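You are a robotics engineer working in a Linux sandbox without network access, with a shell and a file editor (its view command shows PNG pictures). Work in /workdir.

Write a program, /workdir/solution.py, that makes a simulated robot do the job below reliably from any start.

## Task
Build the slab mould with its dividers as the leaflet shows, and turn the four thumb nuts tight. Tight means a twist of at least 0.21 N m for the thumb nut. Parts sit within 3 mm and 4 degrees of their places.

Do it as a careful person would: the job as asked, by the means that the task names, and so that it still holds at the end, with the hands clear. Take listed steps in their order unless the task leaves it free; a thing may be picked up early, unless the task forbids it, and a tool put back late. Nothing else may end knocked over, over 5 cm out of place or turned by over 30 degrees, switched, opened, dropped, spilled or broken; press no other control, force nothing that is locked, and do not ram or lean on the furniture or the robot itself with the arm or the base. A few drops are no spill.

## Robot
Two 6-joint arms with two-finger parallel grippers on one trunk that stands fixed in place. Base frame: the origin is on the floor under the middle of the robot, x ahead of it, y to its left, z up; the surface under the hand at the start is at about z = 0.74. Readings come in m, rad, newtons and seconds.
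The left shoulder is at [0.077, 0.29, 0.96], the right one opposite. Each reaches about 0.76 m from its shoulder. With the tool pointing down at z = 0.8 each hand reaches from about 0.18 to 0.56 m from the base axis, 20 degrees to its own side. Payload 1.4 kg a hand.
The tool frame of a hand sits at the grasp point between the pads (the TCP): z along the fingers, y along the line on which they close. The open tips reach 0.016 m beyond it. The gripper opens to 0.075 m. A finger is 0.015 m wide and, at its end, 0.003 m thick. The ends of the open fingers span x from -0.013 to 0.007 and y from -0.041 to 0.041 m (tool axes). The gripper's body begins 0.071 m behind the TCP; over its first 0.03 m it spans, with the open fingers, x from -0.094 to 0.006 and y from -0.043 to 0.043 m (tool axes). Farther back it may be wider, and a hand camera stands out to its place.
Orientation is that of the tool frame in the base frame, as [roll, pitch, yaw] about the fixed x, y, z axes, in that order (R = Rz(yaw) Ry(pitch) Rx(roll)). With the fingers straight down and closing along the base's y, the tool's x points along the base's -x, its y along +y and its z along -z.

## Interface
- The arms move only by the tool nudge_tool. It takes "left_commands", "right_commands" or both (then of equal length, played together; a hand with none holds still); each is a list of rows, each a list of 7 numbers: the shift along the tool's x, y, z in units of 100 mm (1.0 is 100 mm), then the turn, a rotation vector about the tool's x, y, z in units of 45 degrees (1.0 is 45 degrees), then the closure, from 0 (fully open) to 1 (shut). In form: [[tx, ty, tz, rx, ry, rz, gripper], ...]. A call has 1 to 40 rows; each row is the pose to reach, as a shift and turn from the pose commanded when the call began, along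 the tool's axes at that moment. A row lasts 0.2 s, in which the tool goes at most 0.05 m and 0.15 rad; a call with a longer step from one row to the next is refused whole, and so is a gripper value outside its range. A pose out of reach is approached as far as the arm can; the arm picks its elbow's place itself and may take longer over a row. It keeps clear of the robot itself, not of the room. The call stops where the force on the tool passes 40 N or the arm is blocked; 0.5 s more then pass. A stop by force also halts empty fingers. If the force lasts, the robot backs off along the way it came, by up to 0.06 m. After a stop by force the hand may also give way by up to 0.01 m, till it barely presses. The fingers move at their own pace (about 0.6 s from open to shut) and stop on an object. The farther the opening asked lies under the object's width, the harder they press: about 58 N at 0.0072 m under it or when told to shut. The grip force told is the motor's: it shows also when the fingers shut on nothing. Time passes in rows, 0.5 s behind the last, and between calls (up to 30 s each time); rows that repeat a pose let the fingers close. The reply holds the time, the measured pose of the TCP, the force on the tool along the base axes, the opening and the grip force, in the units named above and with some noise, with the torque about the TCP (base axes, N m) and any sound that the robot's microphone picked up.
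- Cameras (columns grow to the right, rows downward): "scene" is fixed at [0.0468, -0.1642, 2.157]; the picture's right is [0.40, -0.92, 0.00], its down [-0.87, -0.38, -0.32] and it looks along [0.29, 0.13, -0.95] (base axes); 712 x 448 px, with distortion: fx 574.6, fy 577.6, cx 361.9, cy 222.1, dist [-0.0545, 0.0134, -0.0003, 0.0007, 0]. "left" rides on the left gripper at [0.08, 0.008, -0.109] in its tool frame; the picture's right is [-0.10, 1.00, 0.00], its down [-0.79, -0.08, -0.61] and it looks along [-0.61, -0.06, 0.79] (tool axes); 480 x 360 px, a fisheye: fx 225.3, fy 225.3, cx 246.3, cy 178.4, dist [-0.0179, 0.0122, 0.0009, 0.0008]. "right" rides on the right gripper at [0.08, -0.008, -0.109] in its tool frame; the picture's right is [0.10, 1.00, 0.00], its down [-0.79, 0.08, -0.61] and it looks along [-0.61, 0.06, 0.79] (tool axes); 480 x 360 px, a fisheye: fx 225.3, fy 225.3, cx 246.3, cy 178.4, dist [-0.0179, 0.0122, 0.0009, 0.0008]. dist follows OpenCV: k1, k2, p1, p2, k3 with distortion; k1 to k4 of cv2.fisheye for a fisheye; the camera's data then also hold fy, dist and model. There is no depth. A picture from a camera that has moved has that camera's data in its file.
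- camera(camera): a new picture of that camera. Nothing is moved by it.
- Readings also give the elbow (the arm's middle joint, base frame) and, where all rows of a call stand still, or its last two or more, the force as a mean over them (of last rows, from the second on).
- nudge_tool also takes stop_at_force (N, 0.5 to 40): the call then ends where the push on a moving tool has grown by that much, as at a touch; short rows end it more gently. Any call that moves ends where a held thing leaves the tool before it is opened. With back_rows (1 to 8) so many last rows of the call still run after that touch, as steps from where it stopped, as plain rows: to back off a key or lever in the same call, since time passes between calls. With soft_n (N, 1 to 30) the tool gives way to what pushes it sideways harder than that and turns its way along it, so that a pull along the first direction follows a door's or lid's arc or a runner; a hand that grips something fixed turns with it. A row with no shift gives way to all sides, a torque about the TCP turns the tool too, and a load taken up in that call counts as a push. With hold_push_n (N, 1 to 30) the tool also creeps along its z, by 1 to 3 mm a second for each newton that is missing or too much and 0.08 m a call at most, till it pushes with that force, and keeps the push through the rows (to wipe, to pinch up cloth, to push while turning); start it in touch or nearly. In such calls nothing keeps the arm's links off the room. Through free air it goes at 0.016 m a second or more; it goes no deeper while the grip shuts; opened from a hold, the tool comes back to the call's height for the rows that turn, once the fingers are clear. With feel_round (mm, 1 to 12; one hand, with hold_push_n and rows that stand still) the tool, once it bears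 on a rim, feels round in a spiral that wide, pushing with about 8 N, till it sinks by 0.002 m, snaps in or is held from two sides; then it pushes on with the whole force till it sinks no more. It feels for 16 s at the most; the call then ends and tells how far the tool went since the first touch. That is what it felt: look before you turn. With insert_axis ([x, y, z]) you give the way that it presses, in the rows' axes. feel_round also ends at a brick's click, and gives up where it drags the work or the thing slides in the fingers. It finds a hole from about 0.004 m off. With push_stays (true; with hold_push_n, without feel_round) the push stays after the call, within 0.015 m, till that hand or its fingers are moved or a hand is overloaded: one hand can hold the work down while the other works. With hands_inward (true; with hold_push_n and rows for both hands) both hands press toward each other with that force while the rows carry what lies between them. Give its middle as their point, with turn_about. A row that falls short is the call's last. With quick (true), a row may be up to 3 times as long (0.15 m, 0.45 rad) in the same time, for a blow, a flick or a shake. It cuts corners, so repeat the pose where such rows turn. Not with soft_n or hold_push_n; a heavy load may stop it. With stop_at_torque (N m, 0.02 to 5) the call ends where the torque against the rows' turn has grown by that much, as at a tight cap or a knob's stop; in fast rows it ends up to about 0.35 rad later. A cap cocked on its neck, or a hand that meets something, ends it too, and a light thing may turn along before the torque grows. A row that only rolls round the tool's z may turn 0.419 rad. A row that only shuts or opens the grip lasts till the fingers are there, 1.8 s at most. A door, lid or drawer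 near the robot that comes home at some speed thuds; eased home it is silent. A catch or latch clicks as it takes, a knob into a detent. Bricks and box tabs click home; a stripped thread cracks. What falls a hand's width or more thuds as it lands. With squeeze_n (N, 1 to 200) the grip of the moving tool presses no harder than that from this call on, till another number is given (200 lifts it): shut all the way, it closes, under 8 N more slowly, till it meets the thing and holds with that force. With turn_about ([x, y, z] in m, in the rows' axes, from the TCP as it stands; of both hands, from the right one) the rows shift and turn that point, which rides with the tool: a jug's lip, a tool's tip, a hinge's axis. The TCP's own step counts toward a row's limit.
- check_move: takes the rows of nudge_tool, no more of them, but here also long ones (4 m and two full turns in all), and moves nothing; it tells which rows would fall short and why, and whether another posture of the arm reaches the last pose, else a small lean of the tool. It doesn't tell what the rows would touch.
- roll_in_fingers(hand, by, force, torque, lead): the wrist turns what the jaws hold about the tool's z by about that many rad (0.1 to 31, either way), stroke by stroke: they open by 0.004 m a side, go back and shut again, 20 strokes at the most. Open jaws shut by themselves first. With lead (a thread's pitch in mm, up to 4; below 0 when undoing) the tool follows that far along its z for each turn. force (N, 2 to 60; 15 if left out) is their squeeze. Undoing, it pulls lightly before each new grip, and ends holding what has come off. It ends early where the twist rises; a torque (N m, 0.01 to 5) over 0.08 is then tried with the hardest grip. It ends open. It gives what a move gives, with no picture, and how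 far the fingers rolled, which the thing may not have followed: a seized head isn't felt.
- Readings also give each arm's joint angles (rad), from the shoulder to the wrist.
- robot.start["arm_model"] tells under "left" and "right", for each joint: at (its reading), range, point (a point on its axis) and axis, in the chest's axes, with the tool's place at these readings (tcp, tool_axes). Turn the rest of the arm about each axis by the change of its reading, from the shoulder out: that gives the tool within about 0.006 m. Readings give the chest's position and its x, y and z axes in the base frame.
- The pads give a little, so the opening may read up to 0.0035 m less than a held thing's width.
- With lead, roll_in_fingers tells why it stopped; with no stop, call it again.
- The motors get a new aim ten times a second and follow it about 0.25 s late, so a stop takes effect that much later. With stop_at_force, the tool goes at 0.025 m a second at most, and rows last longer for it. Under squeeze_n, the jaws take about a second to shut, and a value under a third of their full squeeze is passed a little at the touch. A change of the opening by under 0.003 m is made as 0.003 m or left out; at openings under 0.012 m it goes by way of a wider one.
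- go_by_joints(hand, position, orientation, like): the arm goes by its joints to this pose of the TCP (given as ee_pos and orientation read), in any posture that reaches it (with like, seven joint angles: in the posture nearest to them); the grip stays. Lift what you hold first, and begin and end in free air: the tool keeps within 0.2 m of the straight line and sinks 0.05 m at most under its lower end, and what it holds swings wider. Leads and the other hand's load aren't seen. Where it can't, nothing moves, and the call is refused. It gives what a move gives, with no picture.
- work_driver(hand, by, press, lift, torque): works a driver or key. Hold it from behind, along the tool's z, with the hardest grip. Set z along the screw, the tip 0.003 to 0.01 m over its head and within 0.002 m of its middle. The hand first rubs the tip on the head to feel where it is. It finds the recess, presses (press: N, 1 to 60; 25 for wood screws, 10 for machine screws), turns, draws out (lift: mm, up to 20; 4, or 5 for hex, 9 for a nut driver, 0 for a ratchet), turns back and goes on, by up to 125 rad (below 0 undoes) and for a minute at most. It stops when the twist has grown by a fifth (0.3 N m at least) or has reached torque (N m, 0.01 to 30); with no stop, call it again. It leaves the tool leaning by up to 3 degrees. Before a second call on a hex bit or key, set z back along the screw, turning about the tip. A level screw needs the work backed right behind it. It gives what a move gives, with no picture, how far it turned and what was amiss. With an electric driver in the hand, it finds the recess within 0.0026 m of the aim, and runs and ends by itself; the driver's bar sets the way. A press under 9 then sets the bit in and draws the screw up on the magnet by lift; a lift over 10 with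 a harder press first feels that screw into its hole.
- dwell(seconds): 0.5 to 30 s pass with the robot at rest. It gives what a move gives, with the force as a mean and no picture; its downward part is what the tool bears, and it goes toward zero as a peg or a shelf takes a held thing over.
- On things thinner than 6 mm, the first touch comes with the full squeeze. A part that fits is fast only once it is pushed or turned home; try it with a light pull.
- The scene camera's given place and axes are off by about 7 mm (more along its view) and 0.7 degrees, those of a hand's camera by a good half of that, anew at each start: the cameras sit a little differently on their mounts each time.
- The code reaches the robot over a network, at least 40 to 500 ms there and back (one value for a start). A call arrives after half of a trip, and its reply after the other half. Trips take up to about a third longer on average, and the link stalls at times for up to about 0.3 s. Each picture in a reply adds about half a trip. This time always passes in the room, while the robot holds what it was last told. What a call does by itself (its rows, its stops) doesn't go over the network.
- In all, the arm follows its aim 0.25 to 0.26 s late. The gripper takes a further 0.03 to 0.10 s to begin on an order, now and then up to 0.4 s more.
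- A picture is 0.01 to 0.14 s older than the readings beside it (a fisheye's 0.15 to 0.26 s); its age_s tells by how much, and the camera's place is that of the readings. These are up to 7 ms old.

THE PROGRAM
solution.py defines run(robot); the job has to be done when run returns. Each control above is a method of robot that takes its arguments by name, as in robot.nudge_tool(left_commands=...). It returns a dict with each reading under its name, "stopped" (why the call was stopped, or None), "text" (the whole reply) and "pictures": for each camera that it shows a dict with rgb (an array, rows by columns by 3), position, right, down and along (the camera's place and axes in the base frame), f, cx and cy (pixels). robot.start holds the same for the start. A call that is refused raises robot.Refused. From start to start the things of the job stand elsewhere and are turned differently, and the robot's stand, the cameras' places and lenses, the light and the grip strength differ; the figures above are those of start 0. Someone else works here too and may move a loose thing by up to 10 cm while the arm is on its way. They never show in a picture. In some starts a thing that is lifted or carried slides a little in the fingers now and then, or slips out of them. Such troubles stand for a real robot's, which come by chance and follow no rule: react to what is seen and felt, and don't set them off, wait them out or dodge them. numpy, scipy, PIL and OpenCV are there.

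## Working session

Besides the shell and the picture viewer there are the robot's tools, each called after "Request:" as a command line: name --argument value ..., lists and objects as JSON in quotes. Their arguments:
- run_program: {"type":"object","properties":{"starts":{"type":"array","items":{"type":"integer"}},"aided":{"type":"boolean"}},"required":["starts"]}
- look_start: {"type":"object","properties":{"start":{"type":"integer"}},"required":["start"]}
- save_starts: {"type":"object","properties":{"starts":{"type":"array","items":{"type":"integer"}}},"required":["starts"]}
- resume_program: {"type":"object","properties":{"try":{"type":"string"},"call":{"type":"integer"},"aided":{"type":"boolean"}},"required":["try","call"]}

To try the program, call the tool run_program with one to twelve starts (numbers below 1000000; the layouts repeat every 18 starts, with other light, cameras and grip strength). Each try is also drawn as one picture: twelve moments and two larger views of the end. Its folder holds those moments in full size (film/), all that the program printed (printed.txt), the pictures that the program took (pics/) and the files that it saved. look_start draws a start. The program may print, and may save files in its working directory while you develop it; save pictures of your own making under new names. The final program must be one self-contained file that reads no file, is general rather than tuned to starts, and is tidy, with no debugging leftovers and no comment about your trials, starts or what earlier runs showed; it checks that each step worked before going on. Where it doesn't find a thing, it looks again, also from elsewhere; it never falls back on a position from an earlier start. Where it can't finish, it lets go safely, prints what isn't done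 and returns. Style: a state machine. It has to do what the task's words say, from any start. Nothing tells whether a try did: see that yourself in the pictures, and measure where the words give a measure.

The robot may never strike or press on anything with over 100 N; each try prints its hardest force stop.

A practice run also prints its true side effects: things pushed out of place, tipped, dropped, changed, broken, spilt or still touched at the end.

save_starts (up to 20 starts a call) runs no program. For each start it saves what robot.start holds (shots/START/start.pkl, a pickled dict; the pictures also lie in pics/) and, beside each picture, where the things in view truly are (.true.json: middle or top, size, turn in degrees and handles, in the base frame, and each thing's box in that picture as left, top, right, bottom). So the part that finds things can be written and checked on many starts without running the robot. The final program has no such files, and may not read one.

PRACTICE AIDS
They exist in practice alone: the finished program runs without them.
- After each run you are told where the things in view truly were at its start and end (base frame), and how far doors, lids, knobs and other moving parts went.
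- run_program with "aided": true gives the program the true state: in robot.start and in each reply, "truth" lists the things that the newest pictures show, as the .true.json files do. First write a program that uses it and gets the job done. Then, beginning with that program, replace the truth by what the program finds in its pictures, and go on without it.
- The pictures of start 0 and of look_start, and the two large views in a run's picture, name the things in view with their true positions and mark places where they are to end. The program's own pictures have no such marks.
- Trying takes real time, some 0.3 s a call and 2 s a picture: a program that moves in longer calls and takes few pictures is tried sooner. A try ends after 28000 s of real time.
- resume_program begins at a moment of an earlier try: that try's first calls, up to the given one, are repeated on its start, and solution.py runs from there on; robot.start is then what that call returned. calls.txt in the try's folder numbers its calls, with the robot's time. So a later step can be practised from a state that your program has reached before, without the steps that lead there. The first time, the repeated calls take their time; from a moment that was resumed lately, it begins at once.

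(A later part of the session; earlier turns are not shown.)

```bash
cd /workdir; cat src/c_vision.py
```

```text
# ---------------------------------------------------------------- pictures

LENS_CIRCLE = 246
# How far from the model's edges those of the picture are sought, in pixels, round by round.
NEAR_SEARCH = (12, 8, 5, 3, 2.5)
WIDE_SEARCH = (24, 16) + NEAR_SEARCH


class Picture:
    """One picture: its lens, its white-balanced pixels and how much each pixel looks like each part."""

    def __init__(self, data, white=None):
        self.f = np.array([data["f"], data["fy"]])
        self.centre = np.array([data["cx"], data["cy"]])
        self.dist = np.array(data["dist"], float)
        self.fisheye = data["model"] == "fisheye"
        axes = np.stack([data["right"], data["down"], data["along"]], 1)
        self.given = frame(data["position"], Rotation.from_matrix(axes).as_rotvec())
        rgb = data["rgb"].astype(np.float32) + 1
        self.size = np.array(rgb.shape[1::-1])
        self.white = self.find_white(rgb, white)
        self.rgb = cv2.GaussianBlur(rgb, (0, 0), 0.5) / self.white
        self.maps = {}

    @staticmethod
    def find_white(rgb, known):
        pixels = cv2.GaussianBlur(rgb, (0, 0), 1.5)[::3, ::3].reshape(-1, 3)
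        level = pixels.mean(1)
        cast = np.log(pixels / (1 if known is None else known))
        grey = (np.abs(cast - cast[:, 1:2]).max(1) < (0.45 if known is None else 0.12)) & (level > 15)
        grey &= level >= np.percentile(level[grey], 70 if known is None else 85)
        white = np.median(pixels[grey], 0)
        return white if known is None else (known * white.mean() / known.mean()).astype(np.float32)

    def looks(self, colour):
        """For each pixel, from 0 to 1, whether it has this colour."""
        if not self.maps:
            r, g, b = cv2.split(cv2.GaussianBlur(self.rgb, (0, 0), 0.7))
            total = r + g + b + 0.02
            red, warm, level = (r - g) / total, (r + g - 2 * b) / total, total / 3
            self.maps = {
                "green": ramp(-red, 0.025, 0.055) * ramp(warm - 1.1 * red, -0.08, -0.02),
                "yellow": ramp(warm, 0.16, 0.34) * ramp(0.27 * warm - red, 0.0, 0.04),
                "blue": ramp(-warm, 0.12, 0.26) * ramp(1.4 * red - warm, -0.02, 0.05),
                "pink": ramp(red, 0.09, 0.2) * ramp(red - 1.1 * warm, -0.02, 0.06),
                "brown": (ramp(red, 0.035, 0.075) * ramp(warm - red, 0.0, 0.06) * ramp(red - 0.2 * warm, 0.0, 0.03)
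                          * ramp(-level, -0.7, -0.55)),
                "any": ramp(np.hypot(1.6 * red, 0.6 * warm), 0.06, 0.11) * ramp(level, 0.1, 0.2),
                "black": ramp(-level, -0.55, -0.38) * ramp(-np.hypot(1.6 * red, 0.6 * warm), -0.15, -0.08)}
        return self.maps[colour]

    def project(self, points):
        x, y, z = np.moveaxis(points, -1, 0)
        k = self.dist
        if self.fisheye:
            r = np.maximum(np.hypot(x, y), 1e-12)
            angle = np.arctan2(r, z)
            t = np.minimum(angle, 1.5) ** 2
            scale = angle * (1 + t * (k[0] + t * (k[1] + t * (k[2] + t * k[3])))) / r
            flat = np.stack([x * scale, y * scale], -1)
        else:
            x, y = x / np.maximum(z, 1e-3), y / np.maximum(z, 1e-3)
            t = x * x + y * y
            scale = 1 + t * (k[0] + t * (k[1] + t * k[4]))
            flat = np.stack([x * scale + 2 * k[2] * x * y + k[3] * (t + 2 * x * x),
                             y * scale + 2 * k[3] * x * y + k[2] * (t + 2 * y * y)], -1)
        return flat * self.f + self.centre

    def rays(self, pixels):
        pixels = np.asarray(pixels, float)
        flat = (pixels - self.centre) / self.f
        for _ in range(6):
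            if self.fisheye:
                angle = np.maximum(norm(flat), 1e-9)[..., None]
                ray = np.concatenate([flat * np.sin(angle) / angle, np.cos(angle)], -1)
            else:
                ray = unit(np.concatenate([flat, np.ones_like(flat[..., :1])], -1))
            flat = flat + (pixels - self.project(ray)) / self.f
        return ray

    def inside(self, pixels, border=3):
        ok = np.all((pixels > border) & (pixels < self.size - 1 - border), -1)
        return ok & (norm(pixels - self.centre) < LENS_CIRCLE - border) if self.fisheye else ok


def sample(image, pixels):
    pixels = np.asarray(pixels, np.float32)
    if pixels.ndim == 2:
        return sample(image, pixels[:, None])[:, 0]
    if not len(pixels):
        return np.zeros(pixels.shape[:2] + image.shape[2:], image.dtype)
    return cv2.remap(image, pixels[..., 0], pixels[..., 1], cv2.INTER_LINEAR, borderMode=cv2.BORDER_REPLICATE)


# ---------------------------------------------------------------- fitting models to pictures

class Node:
    """A frame in a tree of frames, with a shape if it can be seen."""

    def __init__(self, T, parent=None, shape=None):
        self.T, self.parent, self.shape = T, parent, shape

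    def world(self):
        return self.T if self.parent is None else self.parent.world() @ self.T

    def chain(self):
        return [self] + (self.parent.chain() if self.parent else [])

    def attach(self, parent):
        T = self.world()
        self.parent, self.T = parent, T if parent is None else inv(parent.world()) @ T

    def sensitivity(self):
        return np.eye(6)

    def correct(self, change, fitted=None):
        self.T = self.T @ untwist(change) if fitted is None else fitted


class View:
    """A picture, the frame of its camera and the pixels that the robot hides."""

    def __init__(self, picture, camera, pieces=()):
        self.picture, self.camera = picture, camera
        hidden = np.zeros(picture.rgb.shape[:2], np.uint8)
        for piece in pieces:
            points = apply(inv(camera.world()), piece)
            points = points[points[:, 2] > 0.005]
            if len(points) > 2:
                cv2.fillConvexPoly(hidden, cv2.convexHull(picture.project(points).clip(-2e3, 2e3).astype(np.int32)), 1)
        self.hidden = cv2.dilate(hidden, np.ones((7, 7), np.uint8))

    def pixels(self, points):
        return self.picture.project(apply(inv(self.camera.world()), points))

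    def clear(self, pixels, border=3):
        return self.picture.inside(pixels, border) & (sample(self.hidden, pixels) == 0)


def first_hit(eye, points, bodies):
    """Along the lines from the eye to the points: the share of the way at which a body is met, and which."""
    share, which = np.full(len(points), np.inf), np.full(len(points), -1)
    rays = points - eye
    along = unit(rays)
    for i, body in enumerate(bodies):
        T, boxes = body.world(), body.shape.boxes
        to_middle = apply(T, body.shape.middle) - eye
        near = np.flatnonzero(to_middle @ to_middle - (along @ to_middle) ** 2 < norm(body.shape.size) ** 2 / 4)
        local = rays[near] @ T[:3, :3]
        slope = (1 / np.where(np.abs(local) < 1e-9, 1e-9, local))[:, None]
        rel = boxes - apply(inv(T), eye)
        a, b = rel[:, 0] * slope, rel[:, 1] * slope
        enter, leave = np.minimum(a, b).max(-1), np.maximum(a, b).min(-1)
        enter = np.where((enter < leave) & (enter > 0), enter, np.inf).min(1)
        closer = enter < share[near]
        share[near[closer]], which[near[closer]] = enter[closer], i
    return share, which


def visible_edges(view, body, bodies, creases=True):
    """The body's edge points in sight: place in the body, pixel, outward normal, and whether its colour ends there."""
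    shape = body.shape
    camera = view.camera.world()
    T = inv(camera) @ body.world()
    points = apply(T, shape.points)
    sight = unit(points)
    normal_a, normal_b = shape.face_a @ T[:3, :3].T, shape.face_b @ T[:3, :3].T
    a, b = -np.sum(normal_a * sight, 1), -np.sum(normal_b * sight, 1)
    outline = (a > 0) != (b > 0)
    crease = (a > 0.1) & (b > 0.1) & (np.sum(normal_a * normal_b, 1) < 0.8) & creases
    pixels = view.picture.project(points)
    keep = np.flatnonzero((outline | crease) & (points[:, 2] > 0.01) & view.clear(pixels))
    points, pixels, outline, sight = points[keep], pixels[keep], outline[keep], sight[keep]
    tangent = shape.tangent[keep] @ T[:3, :3].T
    side = unit(np.cross(tangent, sight))
    side *= np.sign(np.sum(side * (normal_a + normal_b)[keep], 1))[:, None]
    run = view.picture.project(points + tangent * MM) - pixels
    normal = unit(run[:, ::-1] * [1, -1])
    normal *= np.sign(np.sum(normal * (view.picture.project(points + side * MM) - pixels), 1))[:, None]
    distance = norm(points)
    step = side * (2 * distance / view.picture.f[0])[:, None]
    share, which = first_hit(camera[:3, 3], apply(camera, np.vstack([points, points + step])), bodies)
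    n = len(points)
    slack = np.where(outline, 1.0, 1.5) * 2 * MM / distance
    seen = (share[:n] > 1 - slack) & (norm(run) > 0.12) & ~(outline & (share[n:] < 1 - 2 * slack))
    colours = np.array([other.shape.colour for other in bodies] + [""])
    border = outline & (colours[which[n:]] != shape.colour)
    seen &= border | creases
    return shape.points[keep][seen], pixels[seen], normal[seen], border[seen]


def find_edges(view, colour, pixels, normal, border, reach):
    """How far along each normal the picture shows the edge, in pixels, and how clearly (0 to 1)."""
    step = 0.5 if reach <= 6 else 1.0
    pad = int(3 / step)
    offsets = np.arange(-int(reach / step) - pad, int(reach / step) + pad + 1) * step
    line = pixels[:, None] + offsets[:, None] * normal[:, None]
    across = normal[:, None, ::-1] * [1.2, -1.2]
    rgb = sum(sample(view.picture.rgb, line + k * across) for k in (-1, 0, 1)) / 3
    match = sum(sample(view.picture.looks(colour), line + k * across) for k in (-1, 0, 1)) / 3
    clear = view.clear(line, 1)

    def at(values, shift):
        k = pad + int(round(shift / step))
        return values[:, k:k + len(offsets) - 2 * pad]

    slope = norm(at(rgb, 1) - at(rgb, -1))
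    contrast = slope / (norm(at(rgb, 0)) + 0.25)
    inner, outer = np.max([at(match, k) for k in (-3, -2, -1)], 0), np.min([at(match, k) for k in (1, 2, 3)], 0)
    gate = np.where(border[:, None], inner * (1 - 0.9 * outer), inner * at(match, 2))
    peak = np.zeros_like(slope, bool)
    peak[:, 1:-1] = (slope[:, 1:-1] >= slope[:, :-2]) & (slope[:, 1:-1] > slope[:, 2:])
    quality = peak * gate * ramp(contrast, 0.035, 0.12) * at(clear, -2) * at(clear, 2)
    offsets = offsets[pad:-pad]
    best = np.argmax(quality * (0.25 + np.minimum(contrast, 0.5)) * np.exp(-(offsets / reach) ** 2), 1)
    rows, k = np.arange(len(best)), np.clip(best, 1, len(offsets) - 2)
    left, mid, right = slope[rows, k - 1], slope[rows, k], slope[rows, k + 1]
    fine = np.clip(0.5 * (right - left) / np.maximum(2 * mid - left - right, 1e-6), -0.5, 0.5)
    return offsets[k] + fine * step, quality[rows, best] * np.where(border, 1.0, 0.5)


class Marks:
    """Where one picture shows the edges of one body."""

    def __init__(self, view, body, bodies, reach):
        self.view, self.body = view, body
        self.points, pixels, self.normal, self.border = visible_edges(view, body, bodies, creases=reach <= 4)
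        offset, self.quality = find_edges(view, body.shape.colour, pixels, self.normal, self.border, reach)
        self.target = pixels + offset[:, None] * self.normal

    def errors(self):
        return np.sum((self.target - self.view.pixels(apply(self.body.world(), self.points))) * self.normal, 1)

    def agree(self):
        return (self.quality > np.where(self.border, 0.3, 0.15)) & (np.abs(self.errors()) < 1.0)


class Fit:
    """Moves the free frames until the edges of the watched bodies lie on the edges in the pictures."""

    def __init__(self, pairs, bodies, free, covariance, reaches=NEAR_SEARCH, guess=None):
        self.free, self.before = free, [node.T for node in free]
        self.prior = np.linalg.inv(covariance)
        for node, T in (guess or {}).items():
            node.T = T
        for reach in reaches:
            self.marks = [Marks(view, body, bodies, reach) for view, body in pairs]
            for scale in (reach / 2, reach / 4, reach / 6):
                self.solve(max(scale, 0.5))
        self.after = [node.T for node in free]
        self.expected, self.found, self.details = ({body: 0 for _, body in pairs} for _ in range(3))
        for marks in self.marks:
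            agree = marks.agree()
            self.expected[marks.body] += int(marks.border.sum())
            self.found[marks.body] += int(np.sum(agree & marks.border))
            self.details[marks.body] += int(agree.sum())
        self.change = self.moves()
        self.surprise = np.sqrt(self.change @ self.prior @ self.change)
        for node, T in zip(free, self.before):
            node.T = T

    def moves(self):
        return twist(inv(np.array(self.before)) @ np.array([node.T for node in self.free])).ravel()

    def solve(self, scale):
        H, g = self.prior.copy(), -self.prior @ self.moves()
        for marks in self.marks:
            seer, seen = marks.view.camera.chain(), marks.body.chain()
            signs = [(node in seen) - (node in seer) for node in self.free]
            if not len(marks.points) or not any(signs):
                continue
            world = apply(marks.body.world(), marks.points)
            pixels = marks.view.pixels(world + np.vstack([np.zeros(3), np.eye(3) * 1e-5])[:, None])
            error = np.sum((marks.target - pixels[0]) * marks.normal, 1)
            gradient = np.sum((pixels[1:] - pixels[0]) * marks.normal, -1).T / 1e-5
            J, columns = [], []
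            for i in np.flatnonzero(signs):
                T = self.free[i].world()
                local = signs[i] * gradient @ T[:3, :3]
                J += [local, np.cross(apply(inv(T), world), local)]
                columns += range(6 * i, 6 * i + 6)
            J = np.hstack(J)
            weighted = J * (marks.quality / (1 + (error / scale) ** 2) ** 2 / max(scale, 1.0) ** 2)[:, None]
            H[np.ix_(columns, columns)] += weighted.T @ J
            g[columns] += weighted.T @ error
        self.covariance = np.linalg.inv(H)
        for node, change in zip(self.free, (self.covariance @ g).reshape(-1, 6)):
            node.T = node.T @ untwist(change)

    def support(self, *bodies):
        """The share of the outline in sight that the pictures confirm."""
        return sum(self.found.get(b, 0) for b in bodies) / max(sum(self.expected.get(b, 0) for b in bodies), 12)


class Belief:
    """One Kalman filter over the errors of all frames and of the arms' calibrations."""

    def __init__(self):
        self.covariance, self.rows = np.zeros((0, 0)), {}

    def loosen(self, node, noise, keep=1.0):
        """Adds doubt about a frame; with keep at 0 all that was known of it is forgotten."""
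        if node not in self.rows:
            self.rows[node] = slice(len(self.covariance), len(self.covariance) + len(noise))
            self.covariance = np.pad(self.covariance, (0, len(noise)))
        rows = self.rows[node]
        self.covariance[:, rows] *= keep
        self.covariance.T[:, rows] *= keep
        self.covariance[rows, rows] += np.diag(noise ** 2)

    def selector(self, nodes):
        A = np.zeros((6 * len(nodes), len(self.covariance)))
        for i, node in enumerate(nodes):
            A[6 * i:6 * i + 6, self.rows[node]] = node.sensitivity()
        return A

    def pin(self, node):
        """A new frame that stays where this one is now, and shares its errors."""
        chain, steps = node.chain(), untwist(np.eye(6) * 1e-6)
        offsets = [inv(link.world()) @ node.world() for link in chain]
        A = np.hstack([twist(inv(T) @ steps @ T).T / 1e-6 for T in offsets]) @ self.selector(chain)
        A = np.vstack([np.eye(len(self.covariance)), A])
        pinned = Node(node.world())
        self.rows[pinned] = slice(len(A) - 6, len(A))
        self.covariance = A @ self.covariance @ A.T
        self.loosen(pinned, sigma(0.1, 0.02))
        return pinned

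    def fit(self, pairs, bodies, **options):
        chains = [node for view, body in pairs for node in view.camera.chain() + body.chain()]
        free = [node for node in self.rows if node in chains]
        A = self.selector(free)
        return Fit(pairs, bodies, free, A @ self.covariance @ A.T + 1e-11 * np.eye(len(A)), **options)

    def absorb(self, fit):
        gain = self.covariance @ self.selector(fit.free).T @ fit.prior
        change, fitted = gain @ fit.change, dict(zip(fit.free, fit.after))
        self.covariance -= gain @ (np.linalg.inv(fit.prior) - fit.covariance) @ gain.T
        self.covariance = (self.covariance + self.covariance.T) / 2
        for node, rows in self.rows.items():
            node.correct(change[rows], fitted.get(node))
```

```bash
cd /workdir; cat src/e_arm.py
```

```text
# ---------------------------------------------------------------- the robot among the things

# An arm's errors: its root, its joints' zeros, their sag per N m, its tool, and what changes with posture.
SLACK = sigma(0.8, 0.2)
ARM_DOUBT = np.concatenate([sigma(4, 0.6), np.full(6, 2.5 * DEG), np.array([0, 0.3, 0.3, 1, 1, 0]) * DEG,
                            sigma(2.5, 0.7), SLACK])
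STRIDE, TURN_STRIDE = 0.04, 0.12
GUARD_FORCE = 16
FURNITURE = [Node(frame(), shape=Shape("furniture", boxes=[box])) for box in (
    (-500, 1500, -1500, 1500, 0, TABLE / MM), (-300, 160, -420, 420, 0, 890), (-300, 70, -70, 70, 0, 1500))]


def read_pose(reply, hand):
    return frame(reply[hand + "_ee_pos"], Rotation.from_euler("xyz", reply[hand + "_orientation"]).as_rotvec())


class Arm(Node):
    """As a node, an arm is the true pose of its tool. Postures are joint angles as the motors read them."""

    def __init__(self, hand, reply):
        super().__init__(frame())
        self.hand, self.side = hand, SIDES[hand]
        self.root = frame((0.06, 0.3 * self.side, 0.96))
        self.errors = np.zeros((5, 6))
        self.aim = read_pose(reply, hand)
        self.mount = inv(self.aim) @ Picture(reply["pictures"][hand]).given
        self.camera = Node(self.mount, self)
        self.lens = Picture(reply["pictures"][hand])
        self.white, self.opening, self.held, self.span = None, WIDEST, None, 0.0
        self.width = reply[hand + "_gripper_width"]
        self.stand(self.aim)

    def stand(self, read):
        self.q = backward(self.root, read)
        self.T = self.frames(self.q)[6]

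    def frames(self, q, errors=None):
        root, zero, sag, tool, slack = self.errors if errors is None else errors
        frames = forward(self.root @ untwist(root), q + zero + sag * gravity_load(q))
        frames[..., 6, :, :] = frames[..., 6, :, :] @ untwist(tool) @ untwist(slack)
        return frames

    def posture(self, T):
        root, zero, sag, tool, slack = self.errors
        q = backward(self.root @ untwist(root), T @ inv(untwist(tool) @ untwist(slack))) - zero
        return q - sag * gravity_load(q - sag * gravity_load(q - sag * gravity_load(q)))

    def aimed(self):
        """The posture that the arm was last told to take."""
        return backward(self.root, self.aim)

    def lag(self):
        """From where the tool is to where it was told to be."""
        return self.frames(self.aimed())[6, :3, 3] - self.T[:3, 3]

    def has_lost(self):
        return self.held is not None and self.width < self.span / 2

    def cloud(self, postures):
        return np.vstack([apply(limb.T, limb.shape.filling(0.04)) for q in postures for limb in self.standing(q)])

    def standing(self, q):
        """The arm's limbs and load as they would be at a posture."""
        frames = self.frames(q)
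        load = [Node(frames[6] @ self.held.T, shape=self.held.shape)] if self.held else []
        return [Node(frames[link], shape=shape) for link, shape in [(6, finger_shape(round(self.width / MM)))] + LIMBS] + load

    def sensitivity(self):
        tools = np.array([self.frames(self.q, self.errors + step)[6] for step in np.eye(30).reshape(30, 5, 6) * 1e-6])
        return twist(inv(self.frames(self.q)[6]) @ tools).T / 1e-6

    def correct(self, change, fitted=None):
        self.errors = self.errors + change.reshape(5, 6)
        if fitted is not None:
            self.errors[4] = twist(untwist(self.errors[4]) @ inv(self.frames(self.q)[6]) @ fitted)
        self.T = self.frames(self.q)[6]

    def pieces(self, for_own_camera):
        """Convex clouds of points that cover what of the arm may get into a picture."""
        fingers = [finger_points(side, self.width, self.width) for side in (-1, 1)]
        pieces = [apply(self.T, points[half]) for points in fingers
                  for half in (points[:, 2] > -0.014, points[:, 2] < -0.013)]
        frames, limbs = self.frames(self.q), list(zip(LIMBS, LIMB_POINTS))
        return pieces + [apply(frames[link], points) for (link, _), points in (limbs[:1] if for_own_camera else limbs)]


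def gaps(points, bodies, far=0.06):
    """The distance from each point to the nearest of the bodies."""
    flat = points.reshape(-1, 3)
    gap = np.full(len(flat), far)
    for body in bodies:
        shape, local = body.shape, apply(inv(body.world()), flat)
        near = np.flatnonzero(np.all((local > shape.low - far) & (local < shape.high + far), 1))
        gap[near] = np.minimum(gap[near], box_gap(local[near, None], shape.boxes[:, 0], shape.boxes[:, 1]).min(1))
    return gap.reshape(points.shape[:-1])


class Station:
    """Moves the arms, takes pictures and keeps track of where everything is."""

    def __init__(self, robot):
        self.robot, self.reply, self.belief = robot, robot.start, Belief()
        self.arms = [Arm(hand, robot.start) for hand in SIDES]
        self.things, self.obstacles, self.missing = [], list(FURNITURE), []
        self.random = np.random.default_rng(0)
        self.scene = Node(Picture(robot.start["pictures"]["scene"]).given)
        self.belief.loosen(self.scene, sigma((8, 8, 15), 0.8))
        for arm in self.arms:
            self.belief.loosen(arm, ARM_DOUBT)
            self.belief.loosen(arm.camera, sigma(3.5, 0.4))

    def other(self, arm):
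        return self.arms[arm is self.arms[0]]

    def holder(self):
        return next((arm for arm in self.arms if arm.held), None)

    def family(self, thing):
        return [node for node in self.things if thing in node.chain()]

    # ------------------------------------------------------------ moving

    def take(self, reply):
        self.reply = reply
        for arm in self.arms:
            read = read_pose(reply, arm.hand)
            keep = np.exp(-norm(backward(arm.root, read) - arm.q) / 0.7)
            noise = np.r_[np.zeros(24), SLACK * np.sqrt(1 - keep ** 2)]
            self.belief.loosen(arm, noise, np.r_[np.ones(24), np.full(6, keep)])
            arm.errors[4] *= keep
            arm.stand(read)
            arm.width = reply[arm.hand + "_gripper_width"]

    def send(self, aims, **options):
        """Plays one row for each of the arms' aims; returns why it was cut short, if it was."""
        rows = {}
        for arm, poses in aims.items():
            steps = twist(inv(arm.aim) @ poses) * np.repeat([10, 4 / np.pi], 3)
            rows[arm.hand + "_commands"] = [step + [1 - arm.opening / WIDEST] for step in steps.tolist()]
        reply = self.robot.nudge_tool(**rows, **options)
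        self.take(reply)
        cut = reply["stopped"] or ("out of reach" in reply["text"] and "out of reach")
        for arm, poses in aims.items():
            arm.aim = read_pose(reply, arm.hand) if cut else poses[-1]
        for arm in self.arms:
            if arm.has_lost():
                raise Trouble(f"the {arm.held.shape.name} has slipped out of the {arm.hand} hand")
        if cut and "the other arm" in reply["text"]:
            raise Trouble("the arms are in each other's way")
        return cut

    def follow(self, paths, stride=STRIDE, turn=TURN_STRIDE, rest=1, **options):
        """Takes each arm through its postures, gently starting and ending, at most a stride and a turn in each row."""
        paths = {arm: np.vstack([arm.aimed(), q]) for arm, q in paths.items()}
        effort, joint_stride = 1e-9, np.maximum(2.5 * stride, 0.05)
        for arm, q in paths.items():
            poses = forward(arm.root, q)[:, 6]
            steps = twist(inv(poses[:-1]) @ poses[1:])
            effort = np.maximum(effort, np.max([norm(steps[:, :3]) / stride, norm(steps[:, 3:]) / turn,
                                                np.abs(np.diff(q[:, :5], axis=0)).max(1) / joint_stride], 0))
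        effort, run_up = np.r_[0, np.cumsum(effort)], np.ceil(np.max(stride) / 0.0125)
        for count in itertools.count(1):
            pace = np.minimum(np.minimum(np.arange(1, count + 1), np.arange(count, 0, -1)) / run_up, 1)
            if pace.sum() >= effort[-1]:
                break
        stops = np.cumsum(np.r_[pace, np.zeros(rest)]) * effort[-1] / pace.sum()
        aims = {arm: forward(arm.root, np.stack([np.interp(stops, effort, joint) for joint in q.T], 1))[:, 6]
                for arm, q in paths.items()}
        for first in range(0, len(stops), 40):
            cut = self.send({arm: poses[first:first + 40] for arm, poses in aims.items()}, **options)
            if cut and any(name.startswith("stop_at") for name in options):
                return cut
            if cut:
                raise Trouble(f"a move was cut short: {cut}")
        return None

    def line(self, arm, *poses):
        """Aims that take the tool along straight lines, with allowance for how far it trails them."""
        corners = [arm.T, *poses]
        q = arm.posture(np.concatenate([between(A, B, np.linspace(0.1, 1, 10)) for A, B in zip(corners, poses)]))
        if leeway(q[-1]) < -0.04:
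            raise Trouble("a pose is out of reach")
        return within_limits(within_limits(q) + arm.aimed() - arm.q)

    def straight(self, arm, *poses, stride=0.02, **options):
        return self.follow({arm: self.line(arm, *poses)}, stride, **options)

    def settle(self, arm, T, tolerance=0.7 * MM, tries=3):
        """Moves on until the tool and its load are this near the pose; returns whether its way was free."""
        points = apply(arm.held.T, arm.held.shape.filling(1)) if arm.held else 0.03 * np.eye(3)
        for _ in range(tries):
            miss = apply(arm.T, points) - apply(T, points)
            note("    miss", (miss.mean(0) / MM).round(1), (np.abs(miss).max(0) / MM).round(1), ((arm.aimed() - arm.q) * 1e3).round())  #dbg
            if norm(miss * [1, 1, 0.5]).max() < tolerance:
                break
            if self.straight(arm, T, stride=0.01, rest=0, stop_at_force=GUARD_FORCE):
                return False
        return True

    def grip(self, arms, opening, squeeze=200):
        for arm in arms:
            arm.opening = opening
        self.send({arm: arm.aim[None] for arm in arms}, squeeze_n=squeeze)

    def relax(self, arms):
        """Takes the strain out of arms that have pushed or pulled."""
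        self.follow({arm: arm.q[None] for arm in arms}, rest=0)

    def room(self, arm, q, openings, ignore=(), laden=True, shy=True):
        """For each posture, how much room the arm and its load have beyond a safe margin."""
        frames = arm.frames(q)
        near = np.vstack([finger_points(side, min(openings), max(openings), 4) for side in (-1, 1)])
        margin = np.interp(-near[:, 2], (0, 0.07), (0.0004, 0.004))
        if arm.held and laden:
            near = np.vstack([near, apply(arm.held.T, arm.held.shape.filling(0.012))])
        points = np.concatenate([apply(frames[..., 6, :, :], near)] + [
            apply(frames[..., link, :, :], cloud) for (link, _), cloud in zip(LIMBS, LIMB_POINTS)], -2)
        margin = np.r_[margin, np.zeros(len(near) - len(margin)), np.full(points.shape[-2] - len(near), 0.006)]
        bodies = [body for body in self.things + self.obstacles if body is not arm.held and body not in ignore]
        room = (gaps(points, bodies) - margin).min(-1)
        other = self.other(arm)
        return np.minimum(room, gaps(points, other.standing(other.q)).min(-1) - 0.02) if shy else room

    def route(self, arm, start, goal):
        """Postures from start to goal, with the arm raised on the way as far as it takes, and the room at each."""
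        share = np.linspace(0, 1, 25)
        progress, hump = share ** 2 * (3 - 2 * share), np.sin(np.pi * share) ** 0.8
        best = (-np.inf, None)
        for rise, fold in ((0, 0), (0.1, 0), (0.2, 0.05), (0.3, 0.15), (0.45, 0.35), (0.7, 0.8)):
            q = start + np.outer(progress, goal - start) + np.outer(hump, [0, -rise, fold, 0.7 * (rise - fold), 0, 0])
            q[1:-1] = within_limits(q[1:-1])
            room = self.room(arm, q, (arm.width, max(arm.width, arm.opening)))
            needed = np.minimum(np.minimum(room[0] + 0.03 * progress, room[-1] + 0.03 * progress[::-1]) + 0.006 * hump ** 3, 0.008)
            wanted = np.minimum(np.minimum(room[0] + 0.12 * share, room[-1] + 0.12 * share[::-1]), 0.032)
            worth = np.min(room - wanted) - 0.01 * rise
            if room[-1] > -0.003 and np.all(room > needed - 0.0015) and worth > best[0]:
                best = (worth, (q, room))
            if room[-1] < -0.003 or best[0] > -0.01 * rise - 0.002:
                break
        return best[1]

    def detour(self, arm, goal):
        """Two routes to the goal, by way of the arm's home or of some posture near either end; or none."""
        ends = np.array([arm.aimed(), goal] * 40)
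        stops = np.vstack([self.home(arm), within_limits(ends + self.random.normal(0, 0.25, ends.shape))])
        for stop in stops[self.room(arm, stops, [WIDEST]) > 0.02][:20]:
            last = self.route(arm, stop, goal)
            first = last and self.route(arm, arm.aimed(), stop)
            if first:
                return [first, last]
        return []

    def home(self, arm):
        return arm.posture(planar(0.32, 0.33 * arm.side, 0.99, 0) @ DOWN)

    def make_way(self, arm, *poses):
        """Sends the other arm home if this one would come near it at any of the tool poses."""
        other = self.other(arm)
        if gaps(arm.cloud(arm.posture(np.array(poses))), other.standing(other.q)).min() < 0.055:
            self.travel(other, self.home(other))

    def rise(self, arm, height, way=Z):
        """Goes straight up, or another way, as far as the arm reaches."""
        poses = slide(way, np.linspace(0, height, 12)) @ arm.T
        spare = leeway(arm.posture(poses))
        self.straight(arm, poses[np.sum(np.cumprod(spare[1:] > min(spare[0], 0) - 0.02))])

    def travel(self, arm, goal, right_of_way=True):
        """Goes through free air, slowly where there is little room; the other arm makes way if it has to."""
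        if norm(goal - arm.aimed()) < 0.005:
            return
        direct, other = self.route(arm, arm.aimed(), goal), self.other(arm)
        if not direct and right_of_way:
            with contextlib.suppress(Trouble):
                self.travel(other, self.home(other), False)
            direct = self.route(arm, arm.aimed(), goal)
        legs = [direct] if direct else self.detour(arm, goal)
        if not legs:
            raise Trouble(f"the {arm.hand} arm has no free way")
        for q, room in legs:
            self.follow({arm: q}, np.clip(0.008 + np.convolve(room, np.ones(3) / 3, "same"), 0.012, STRIDE))

    # ------------------------------------------------------------ looking

    def gauge_camera(self, arm, picture):
        """Finds how the camera sits on the gripper from where it sees the fingers."""
        view = View(picture, arm.camera)
        fingers = [Node(slide(Y, side * arm.width / 2), arm, FINGER_EDGES[side]) for side in (-1, 1)]
        fit = self.belief.fit([(view, finger) for finger in fingers], [], reaches=(16, 12, 8, 5, 3, 2.5))
        note("fingers", arm.hand, round(fit.support(*fingers), 2), (twist(inv(arm.mount) @ fit.after[-1]) / sigma(1, 1)).round(2))  #dbg
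        if fit.support(*fingers) > 0.5:
            self.belief.absorb(fit)

    def photograph(self, arm=None, gauge=False):
        """A view from the arm's camera, or from the scene camera."""
        name = arm.hand if arm else "scene"
        picture = Picture(self.robot.camera(camera=name)["pictures"][name], arm.white if arm else None)
        if arm and arm.white is None:
            arm.white = picture.white
        if gauge:
            self.gauge_camera(arm, picture)
        pieces = [piece for each in self.arms for piece in each.pieces(each is arm)]
        return View(picture, arm.camera if arm else self.scene, pieces)

    def presence(self, thing, views):
        """How far the views show the thing's colour where it should be, from 0 to 1; 1 if they show too little."""
        points, likes = apply(thing.world(), thing.shape.core), []
        for view in views:
            pixels = view.pixels(points)
            seen = first_hit(view.camera.world()[:3, 3], points, self.things)[1] == self.things.index(thing)
            likes += list(sample(view.picture.looks(thing.shape.colour), pixels[seen & view.clear(pixels)]))
        return np.mean(likes) if len(likes) > len(points) / 3 else 1.0

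    def observe(self, views, within=0.45, skip=(), reaches=NEAR_SEARCH):
        """Updates all that the views show and returns it; things that are not where they were are noted as missing."""
        pairs = [(view, thing) for view in views for thing in self.things
                 if thing not in skip and norm(thing.world()[:3, 3] - view.camera.world()[:3, 3]) < within
                 and view.clear(view.pixels(apply(thing.world(), thing.shape.points[::7]))).any()]
        while pairs:
            fit = self.belief.fit(pairs, self.things, reaches=reaches)
            if fit.support(*fit.found) < 0.5 and reaches is NEAR_SEARCH:
                note("  relocalising", round(fit.support(*fit.found), 2))  #dbg
                reaches = WIDE_SEARCH
                for arm in {view.camera.parent for view in views} - {None}:
                    self.belief.loosen(arm, np.r_[np.zeros(24), 5 * SLACK])
                continue
            note("fit", round(fit.surprise, 1), " ".join(f"{t.shape.name[:5]}:{fit.support(t):.2f}/{n}" for t, n in fit.expected.items() if n and (fit.support(t) < 0.8 or t.parent in self.arms)))  #dbg
            show(views, fit)  #dbg
            poor = [thing for thing, count in fit.expected.items() if count >= 12 and fit.support(thing) < 0.4]
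            if not poor:
                self.belief.absorb(fit)
                seen = [thing for thing, count in fit.found.items() if count >= 6]
                self.missing = [thing for thing in self.missing if thing not in seen]
                return seen
            note("  poor", [(t.shape.name, round(float(self.presence(t, views)), 2)) for t in poor])  #dbg
            self.missing += [thing for thing in poor if thing not in self.missing and self.presence(thing, views) < 0.45]
            pairs = [pair for pair in pairs if pair[1] not in poor]
        return []

    def look(self, *arms, **options):
        return self.observe([self.photograph(arm) for arm in arms], **options)
```

```bash
cd /workdir; cat src/f_find.py
```

```text
# ---------------------------------------------------------------- finding things

CELL = 0.002
WORK_AREA = (0.16, 0.93, -0.62, 0.56)
UNKNOWN_PLACE = sigma((15, 15, 0.05), (0.03, 0.03, 4))
UNKNOWN_POSE = sigma(6, 7)
LYING_DOUBT = sigma((1.5, 1.5, 0), (0, 0, 0.6))
IN_RACK = sigma((1.5, 0.7, 0.1), (1.5, 0.05, 0.6))


def around(thing, reach):
    x, y = thing.world()[:2, 3]
    return x - reach, x + reach, y - reach, y + reach


class Plan:
    """The table from above, as a grid."""

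    def __init__(self, x0, x1, y0, y1, cell=CELL):
        self.xs, self.ys = np.arange(x0, x1, cell), np.arange(y0, y1, cell)

    def points(self, height):
        return np.stack(np.broadcast_arrays(self.xs[:, None], self.ys, TABLE + height), -1)

    def gather(self, views, image_of, heights):
        """The mean over the views of the least value along each cell's upright, and where any view sees it."""
        total = weight = 0
        for view in views:
            pixels = [view.pixels(self.points(height)) for height in heights]
            sharp = view.picture.f[0] / norm(self.points(0) - view.camera.world()[:3, 3])
            seen = np.all([view.clear(p) for p in pixels], 0) * sharp ** 2
            total = total + seen * np.min([sample(image_of(view.picture), p) for p in pixels], 0)
            weight = weight + seen
        return (total / np.maximum(weight, 1)).astype(np.float32), weight > 0


def stencil(outlines, yaw):
    """Rewards a colour within the outlines and punishes it just round them."""
    half = int(max(norm(outline).max() for outline in outlines) / CELL) + 8
    inside, hull = np.zeros((2, 2 * half + 1, 2 * half + 1), np.uint8)
    corners = [np.round((apply(spin(Z, yaw), outline)[:, 1::-1] / CELL + half) * 8).astype(np.int32) for outline in outlines]
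    for points in corners:
        cv2.fillConvexPoly(inside, cv2.convexHull(points), 1, shift=3)
    cv2.fillConvexPoly(hull, cv2.convexHull(np.vstack(corners)), 1, shift=3)
    away = cv2.distanceTransform(1 - hull, cv2.DIST_L2, 3)
    ring = (away > 1.5) & (away < 6)
    return (inside / inside.sum() - ring / ring.sum()).astype(np.float32)


def likely_places(members, views, area, yaws=None, level=0.0, count=6):
    """Poses at which a rigid group of (shape, pose) best explains the colours in the views."""
    plan, layers = Plan(*area), []
    for colour in {shape.colour for shape, _ in members}:
        outlines = [apply(T, shape.points) for shape, T in members if shape.colour == colour]
        low, high = np.vstack(outlines)[:, 2].min() + level, np.vstack(outlines)[:, 2].max() + level
        like, seen = plan.gather(views, lambda picture: picture.looks(colour), (0.8 * low + 0.2 * high, 0.1 * low + 0.9 * high))
        layers.append((np.where(seen, like, 0.2 if yaws is None else 0.5).astype(np.float32), outlines))
    if yaws is None:
        yaws = [0.0] if members[0][0] is NUT else np.arange(0, 180 * len(layers), 4) * DEG
    scores = np.array([sum(cv2.filter2D(like, -1, stencil(outlines, yaw), borderType=cv2.BORDER_CONSTANT)
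                           for like, outlines in layers) for yaw in yaws]) / len(layers)
    best, places = scores.max(0), []
    while len(places) < count and best.max() > 0.2:
        i, j = np.unravel_index(best.argmax(), best.shape)
        places.append(planar(plan.xs[i], plan.ys[j], TABLE + level, yaws[scores[:, i, j].argmax()]))
        note("  candidate", members[0][0].name, places[-1][:2, 3].round(3), round(yaw_of(places[-1]) / DEG), best.max().round(2))  #dbg
        best[norm(plan.points(0)[..., :2] - places[-1][:2, 3]) < 0.024] = 0
    return places


class Clues:
    """What one view says about a part that may lie anyhow: where its colour shows and no known thing explains it."""

    def __init__(self, view, shape, known):
        self.view, self.shape, self.eye = view, shape, view.camera.world()[:3, 3]
        pixels = np.stack(np.meshgrid(*(np.arange(0, n, 2.0) for n in view.picture.size)), -1)
        depth, which = first_hit(self.eye, apply(view.camera.world(), view.picture.rays(pixels.reshape(-1, 2))), known)
        alike = np.array([thing.shape.colour == shape.colour for thing in known] + [False], np.uint8)
        explained = cv2.dilate(alike[which].reshape(pixels.shape[:2]), np.ones((3, 3), np.uint8))
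        votes = np.minimum(2 * sample(view.picture.looks(shape.colour), pixels) - 0.8, 1.2 * (1 - explained))
        self.votes = (votes * view.clear(pixels)).astype(np.float32)
        self.depth = np.minimum(depth, 9).reshape(pixels.shape[:2]).astype(np.float32)

    def at(self, points):
        pixels = self.view.pixels(points) / 2
        return sample(self.votes, pixels) * (norm(points - self.eye) < sample(self.depth, pixels) + 0.004)

    def merit(self, poses):
        """How much of the colour the part would cover at each pose, less what it would cover of other colours."""
        middles, normals = self.shape.skin
        points = apply(poses, middles)
        facing = np.sum(normals @ np.swapaxes(poses[:, :3, :3], 1, 2) * unit(self.eye - points), -1)
        return np.sum(np.maximum(facing, 0) * self.at(points), 1)


def likely_poses(shape, views, area, known, random, count=4):
    """Poses at which a fallen part best explains the colours in the views, by a random search."""
    clues = [Clues(view, shape, known) for view in views]

    def merit(poses):
        poses = poses @ frame(-shape.middle)
        sunk = np.maximum(-0.001 - gaps(apply(poses, shape.core), known + FURNITURE[:1], 0), 0).mean(1)
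        return sum(each.merit(poses) for each in clues) - 3 * norm(shape.size) * sunk

    plan = Plan(*area, 0.005)
    points = np.concatenate([plan.points(height) for height in np.arange(0.003, 0.1, 0.008)])
    votes = sum(each.at(points) for each in clues).ravel()
    middles = points.reshape(-1, 3)[random.choice(np.argsort(-votes)[:150 if shape is NUT else 600], 3000)]
    yaw, roll = random.uniform(-np.pi, np.pi, (2, len(middles)))
    poses = planar(*middles.T, yaw) @ spin(Y, random.normal(0, 10 * DEG, len(middles))) @ spin(X, roll)
    poses = poses[np.argsort(-merit(poses))[:48]]
    for spread in np.geomspace(1, 0.12, 14):
        steps = random.normal(0, spread * sigma((22, 10, 10), (35, 10, 12)), (len(poses), 20, 6))
        steps *= random.random(steps.shape) < 0.5
        steps[:, 0] = 0
        tried = poses[:, None] @ untwist(steps)
        merits = merit(tried.reshape(-1, 4, 4)).reshape(len(poses), -1)
        poses = tried[np.arange(len(poses)), merits.argmax(1)][np.argsort(-merits.max(1))[:max(len(poses) - 3, 16)]]
    distinct = []
    for T in poses:
        if all(norm((T - other)[:3, 3]) > 0.01 or np.abs(np.sum(T * other, 0)[:3]).min() < 0.95 for other in distinct):
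            distinct.append(T)
    return [T @ frame(-shape.middle) for T in distinct[:count]]


def laid_flat(shape, T):
    """The nearest pose with a face on the table, or None if the part is not near one."""
    k = np.argmax(np.abs(T[2, :3]))
    up = T[:3, k] * np.sign(T[2, k])
    level = spin(unit(np.cross(up, Z)), np.arccos(min(up[2], 1)))
    flat = frame(apply(T, shape.middle)) @ level @ frame(-apply(T, shape.middle)) @ T
    flat = raised(flat, TABLE - apply(flat, shape.filling(1))[:, 2].min())
    return flat if norm(apply(flat, shape.filling(1)) - apply(T, shape.filling(1))).max() < 0.005 else None


def levelled_nut(T, supports):
    """A nut's head looks the same either way up; its height over what is under it tells which way it lies."""
    head = apply(T, NUT_HEAD)
    height = min(first_hit(eye, [eye - Z], supports)[0][0] for eye in head + 0.009 * np.array([X, Y, -X, -Y]))
    return frame(head, X * np.pi * (height < 0.008)) @ frame(-NUT_HEAD)


class Finder(Station):
    """Finds the things of the job."""

    def __init__(self, robot):
        super().__init__(robot)
        self.base, self.patch, self.first_places = None, None, {}

    def kept(self, view):
        """The view, made to last when the arm moves on."""
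        view.camera = self.belief.pin(view.camera)
        return view

    def members(self, thing):
        return [node for node in self.family(thing) if node.shape not in RACK_LOADS] or [thing]

    def overlaps(self, thing):
        family = self.family(thing)
        points = np.vstack([apply(node.world(), node.shape.filling(0.008)) for node in self.members(thing)])
        return np.mean(gaps(points, [node for node in self.things if node not in family]) < -0.002) > 0.1

    def try_places(self, thing, views, guesses, enough):
        """Fits the thing to the views from each (pose, doubt) and keeps the best; returns whether it is good."""
        family, before, best = self.family(thing), thing.T, (0, None, None)
        pairs = [(view, node) for view in views for node in family]
        for number, (thing.T, doubt) in enumerate(guesses, 1):
            self.belief.loosen(thing, doubt, keep=0)
            if not self.overlaps(thing):
                fit = self.belief.fit(pairs, self.things, reaches=(10, 7, 5, 3, 2.5))
                merit = sum(fit.details.values()) * fit.support(*family)
                note("  locate", thing.shape.name, thing.T[:3, 3].round(3), thing.T[2, :3].round(1), round(fit.support(*family), 2), sum(fit.details.values()))  #dbg
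                if fit.support(*family) > 0.45 and merit > best[0]:
                    best = (merit, fit, doubt)
            if best[1] and best[1].support(*family) > enough and number % 2 == 0:
                break
        thing.T = before
        if best[1]:
            self.belief.loosen(thing, best[2], keep=0)
            self.belief.absorb(best[1])
        return best[1] is not None

    def locate(self, thing, views, area=WORK_AREA, anyhow=False):
        """Searches the views for a thing that stands on the table with all that it carries, or that lies anyhow."""
        group = [(node.shape, inv(thing.world()) @ node.world()) for node in self.members(thing)]
        guesses = [(place @ spin(Z, yaw), UNKNOWN_PLACE) for place in likely_places(group, views, area, count=3 if anyhow else 6)
                   for yaw in (0, np.pi)]
        if not anyhow:
            return self.try_places(thing, views, guesses, 0.72)
        shape, known = thing.shape, [other for other in self.things if other is not thing]
        poses = [thing.T] + likely_poses(shape, views, area, known, self.random)
        guesses += [(pose @ shape.turned(X, roll), UNKNOWN_POSE) for pose in poses for roll in (0, np.pi)]
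        if not self.try_places(thing, views, guesses, 1):
            return False
        if thing.T[2, 2] < 0 and shape in (END_WALL, SIDE_WALL, BAR):
            thing.T = thing.T @ shape.turned(Y, np.pi)
        if shape is NUT and abs(thing.T[2, 2]) > 0.85:
            thing.T = levelled_nut(thing.T, known + FURNITURE[:1])
        flat = laid_flat(shape, thing.T)
        thing.T = thing.T if flat is None else flat
        self.belief.loosen(thing, self.lying_doubt(thing) + sigma(0.1, 0.1), keep=0)
        return True

    def lying_doubt(self, thing):
        """How a thing that rests on something may have shifted."""
        return sigma(1.2, 1.2) if laid_flat(thing.shape, thing.T) is None else as_seen_from(thing.T, LYING_DOUBT)

    def add(self, shape):
        """A new thing, as yet nowhere, with its load if it is a rack."""
        thing = Node(frame(), shape=shape)
        self.things.append(thing)
        for part, y in RACK_LOADS.get(shape, ()):
            self.things.append(Node(frame((0, y * MM, 6 * MM)), thing, part))
            self.belief.loosen(self.things[-1], IN_RACK, keep=0)
        return thing

    def find_base(self, views):
        """Finds the base, and by it the true places of the cameras."""
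        places = likely_places([(BASE, frame())], views, WORK_AREA)
        if not places:
            raise Trouble("the base is not in sight")
        base = self.add(BASE)
        base.T = places[0]
        self.belief.loosen(base, sigma((30, 30, 0.05), (0.05, 0.05, 5)), keep=0)
        used = []
        for view in sorted(views, key=lambda view: -view.clear(view.pixels(apply(base.T, BASE.points))).mean()):
            yaws = yaw_of(base.T) + np.arange(-8, 9, 2) * DEG
            for place in likely_places([(BASE, frame())], [view], around(base, 0.24), yaws, count=2):
                fit = self.belief.fit([(view, base)], [base], reaches=(16, 12, 8, 5, 3, 2.5), guess={base: place})
                note("  base", round(fit.support(base), 2), fit.expected[base], round(fit.surprise, 1))  #dbg
                if fit.support(base) > 0.55 and fit.surprise < 6:
                    self.belief.absorb(fit)
                    used.append(view)
                    break
        return base, used

    def take_stock(self, views):
        """Finds all things of the job in views whose cameras are as yet only roughly known."""
        self.things, doubt = [], self.belief.covariance.copy()
        self.base, views = self.find_base(views)
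        for shape in (LONG_RACK, SHORT_RACK, END_WALL, END_WALL, BAR, BAR, NUT, NUT, NUT, NUT):
            if not self.locate(self.add(shape), views):
                raise Trouble(f"a {shape.name} is not in sight")
        self.belief.covariance[:len(doubt), :len(doubt)] = doubt
        for thing in self.things:
            self.belief.loosen(thing, IN_RACK if thing.parent else UNKNOWN_PLACE, keep=0)
        self.observe(views, within=3, reaches=(5, 4, 3, 3, 2.5, 2.5))
        for thing in self.things:
            self.belief.loosen(thing, sigma(0, 0) if thing.parent else LYING_DOUBT)
        self.first_places = {thing: thing.world() for thing in self.things}
        self.map_table(views)

    def map_table(self, views):
        """Notes the patch of table that the kit covers, the leaflet behind the bars and whatever else stands about."""
        corners = np.vstack([apply(thing.world(), thing.shape.filling(1)) for thing in self.things])[:, :2]
        self.patch = corners.min(0), corners.max(0)
        x, y = max((thing.T[0, 3], thing.T[1, 3]) for thing in self.things if thing.shape is BAR)
        leaflet = Node(frame((x + 0.028, y, TABLE), (0, 12 * DEG, 0)), shape=Shape("leaflet", boxes=[(0, 99, -225, 225, 0, 330)]))
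        self.obstacles = FURNITURE + [leaflet]
        plan = Plan(self.patch[0][0], x + 0.05, self.patch[0][1] - 0.2, self.patch[1][1] + 0.2, 0.004)
        floor = plan.points(0.012).reshape(-1, 3)
        strange = self.coloured(floor, views, 0.6) & (gaps(floor, self.things + [leaflet]) > 0.02)
        labels, number = ndimage.label(ndimage.binary_opening(strange.reshape(len(plan.xs), -1), np.ones((3, 3))))
        self.obstacles += [self.clutter(floor[labels.ravel() == label + 1], views) for label in range(number)]

    def coloured(self, points, views, majority):
        """Whether the views agree that something other than the table or the kit is at each point."""
        votes = count = 0
        for view in views:
            pixels = view.pixels(points)
            seen = view.clear(pixels) & (first_hit(view.camera.world()[:3, 3], points, self.things)[0] > 1.1)
            votes, count = votes + seen * sample(view.picture.looks("any"), pixels), count + seen
        return votes > np.maximum(majority * count, 1.1)

    def clutter(self, spot, views):
        """A box round a strange thing. It ends where the views cease to agree; a slim thing may have a pale cap."""
        (x, y), (a, b), angle = cv2.minAreaRect((spot[:, :2] / MM).astype(np.float32))
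        height = 12
        while height < 150 and self.coloured(spot + Z * (height - 8) * MM, views, 0.8).mean() > 0.7:
            height += 4
        note("clutter", round(x), round(y), round(a), round(b), height)  #dbg
        height = height + 4 if min(a, b) > 30 else max(height + 30, 70)
        shape = Shape("clutter", boxes=[(-a / 2 - 5, a / 2 + 5, -b / 2 - 5, b / 2 + 5, 0, height)])
        return Node(planar(x * MM, y * MM, TABLE, angle * DEG), shape=shape)
```

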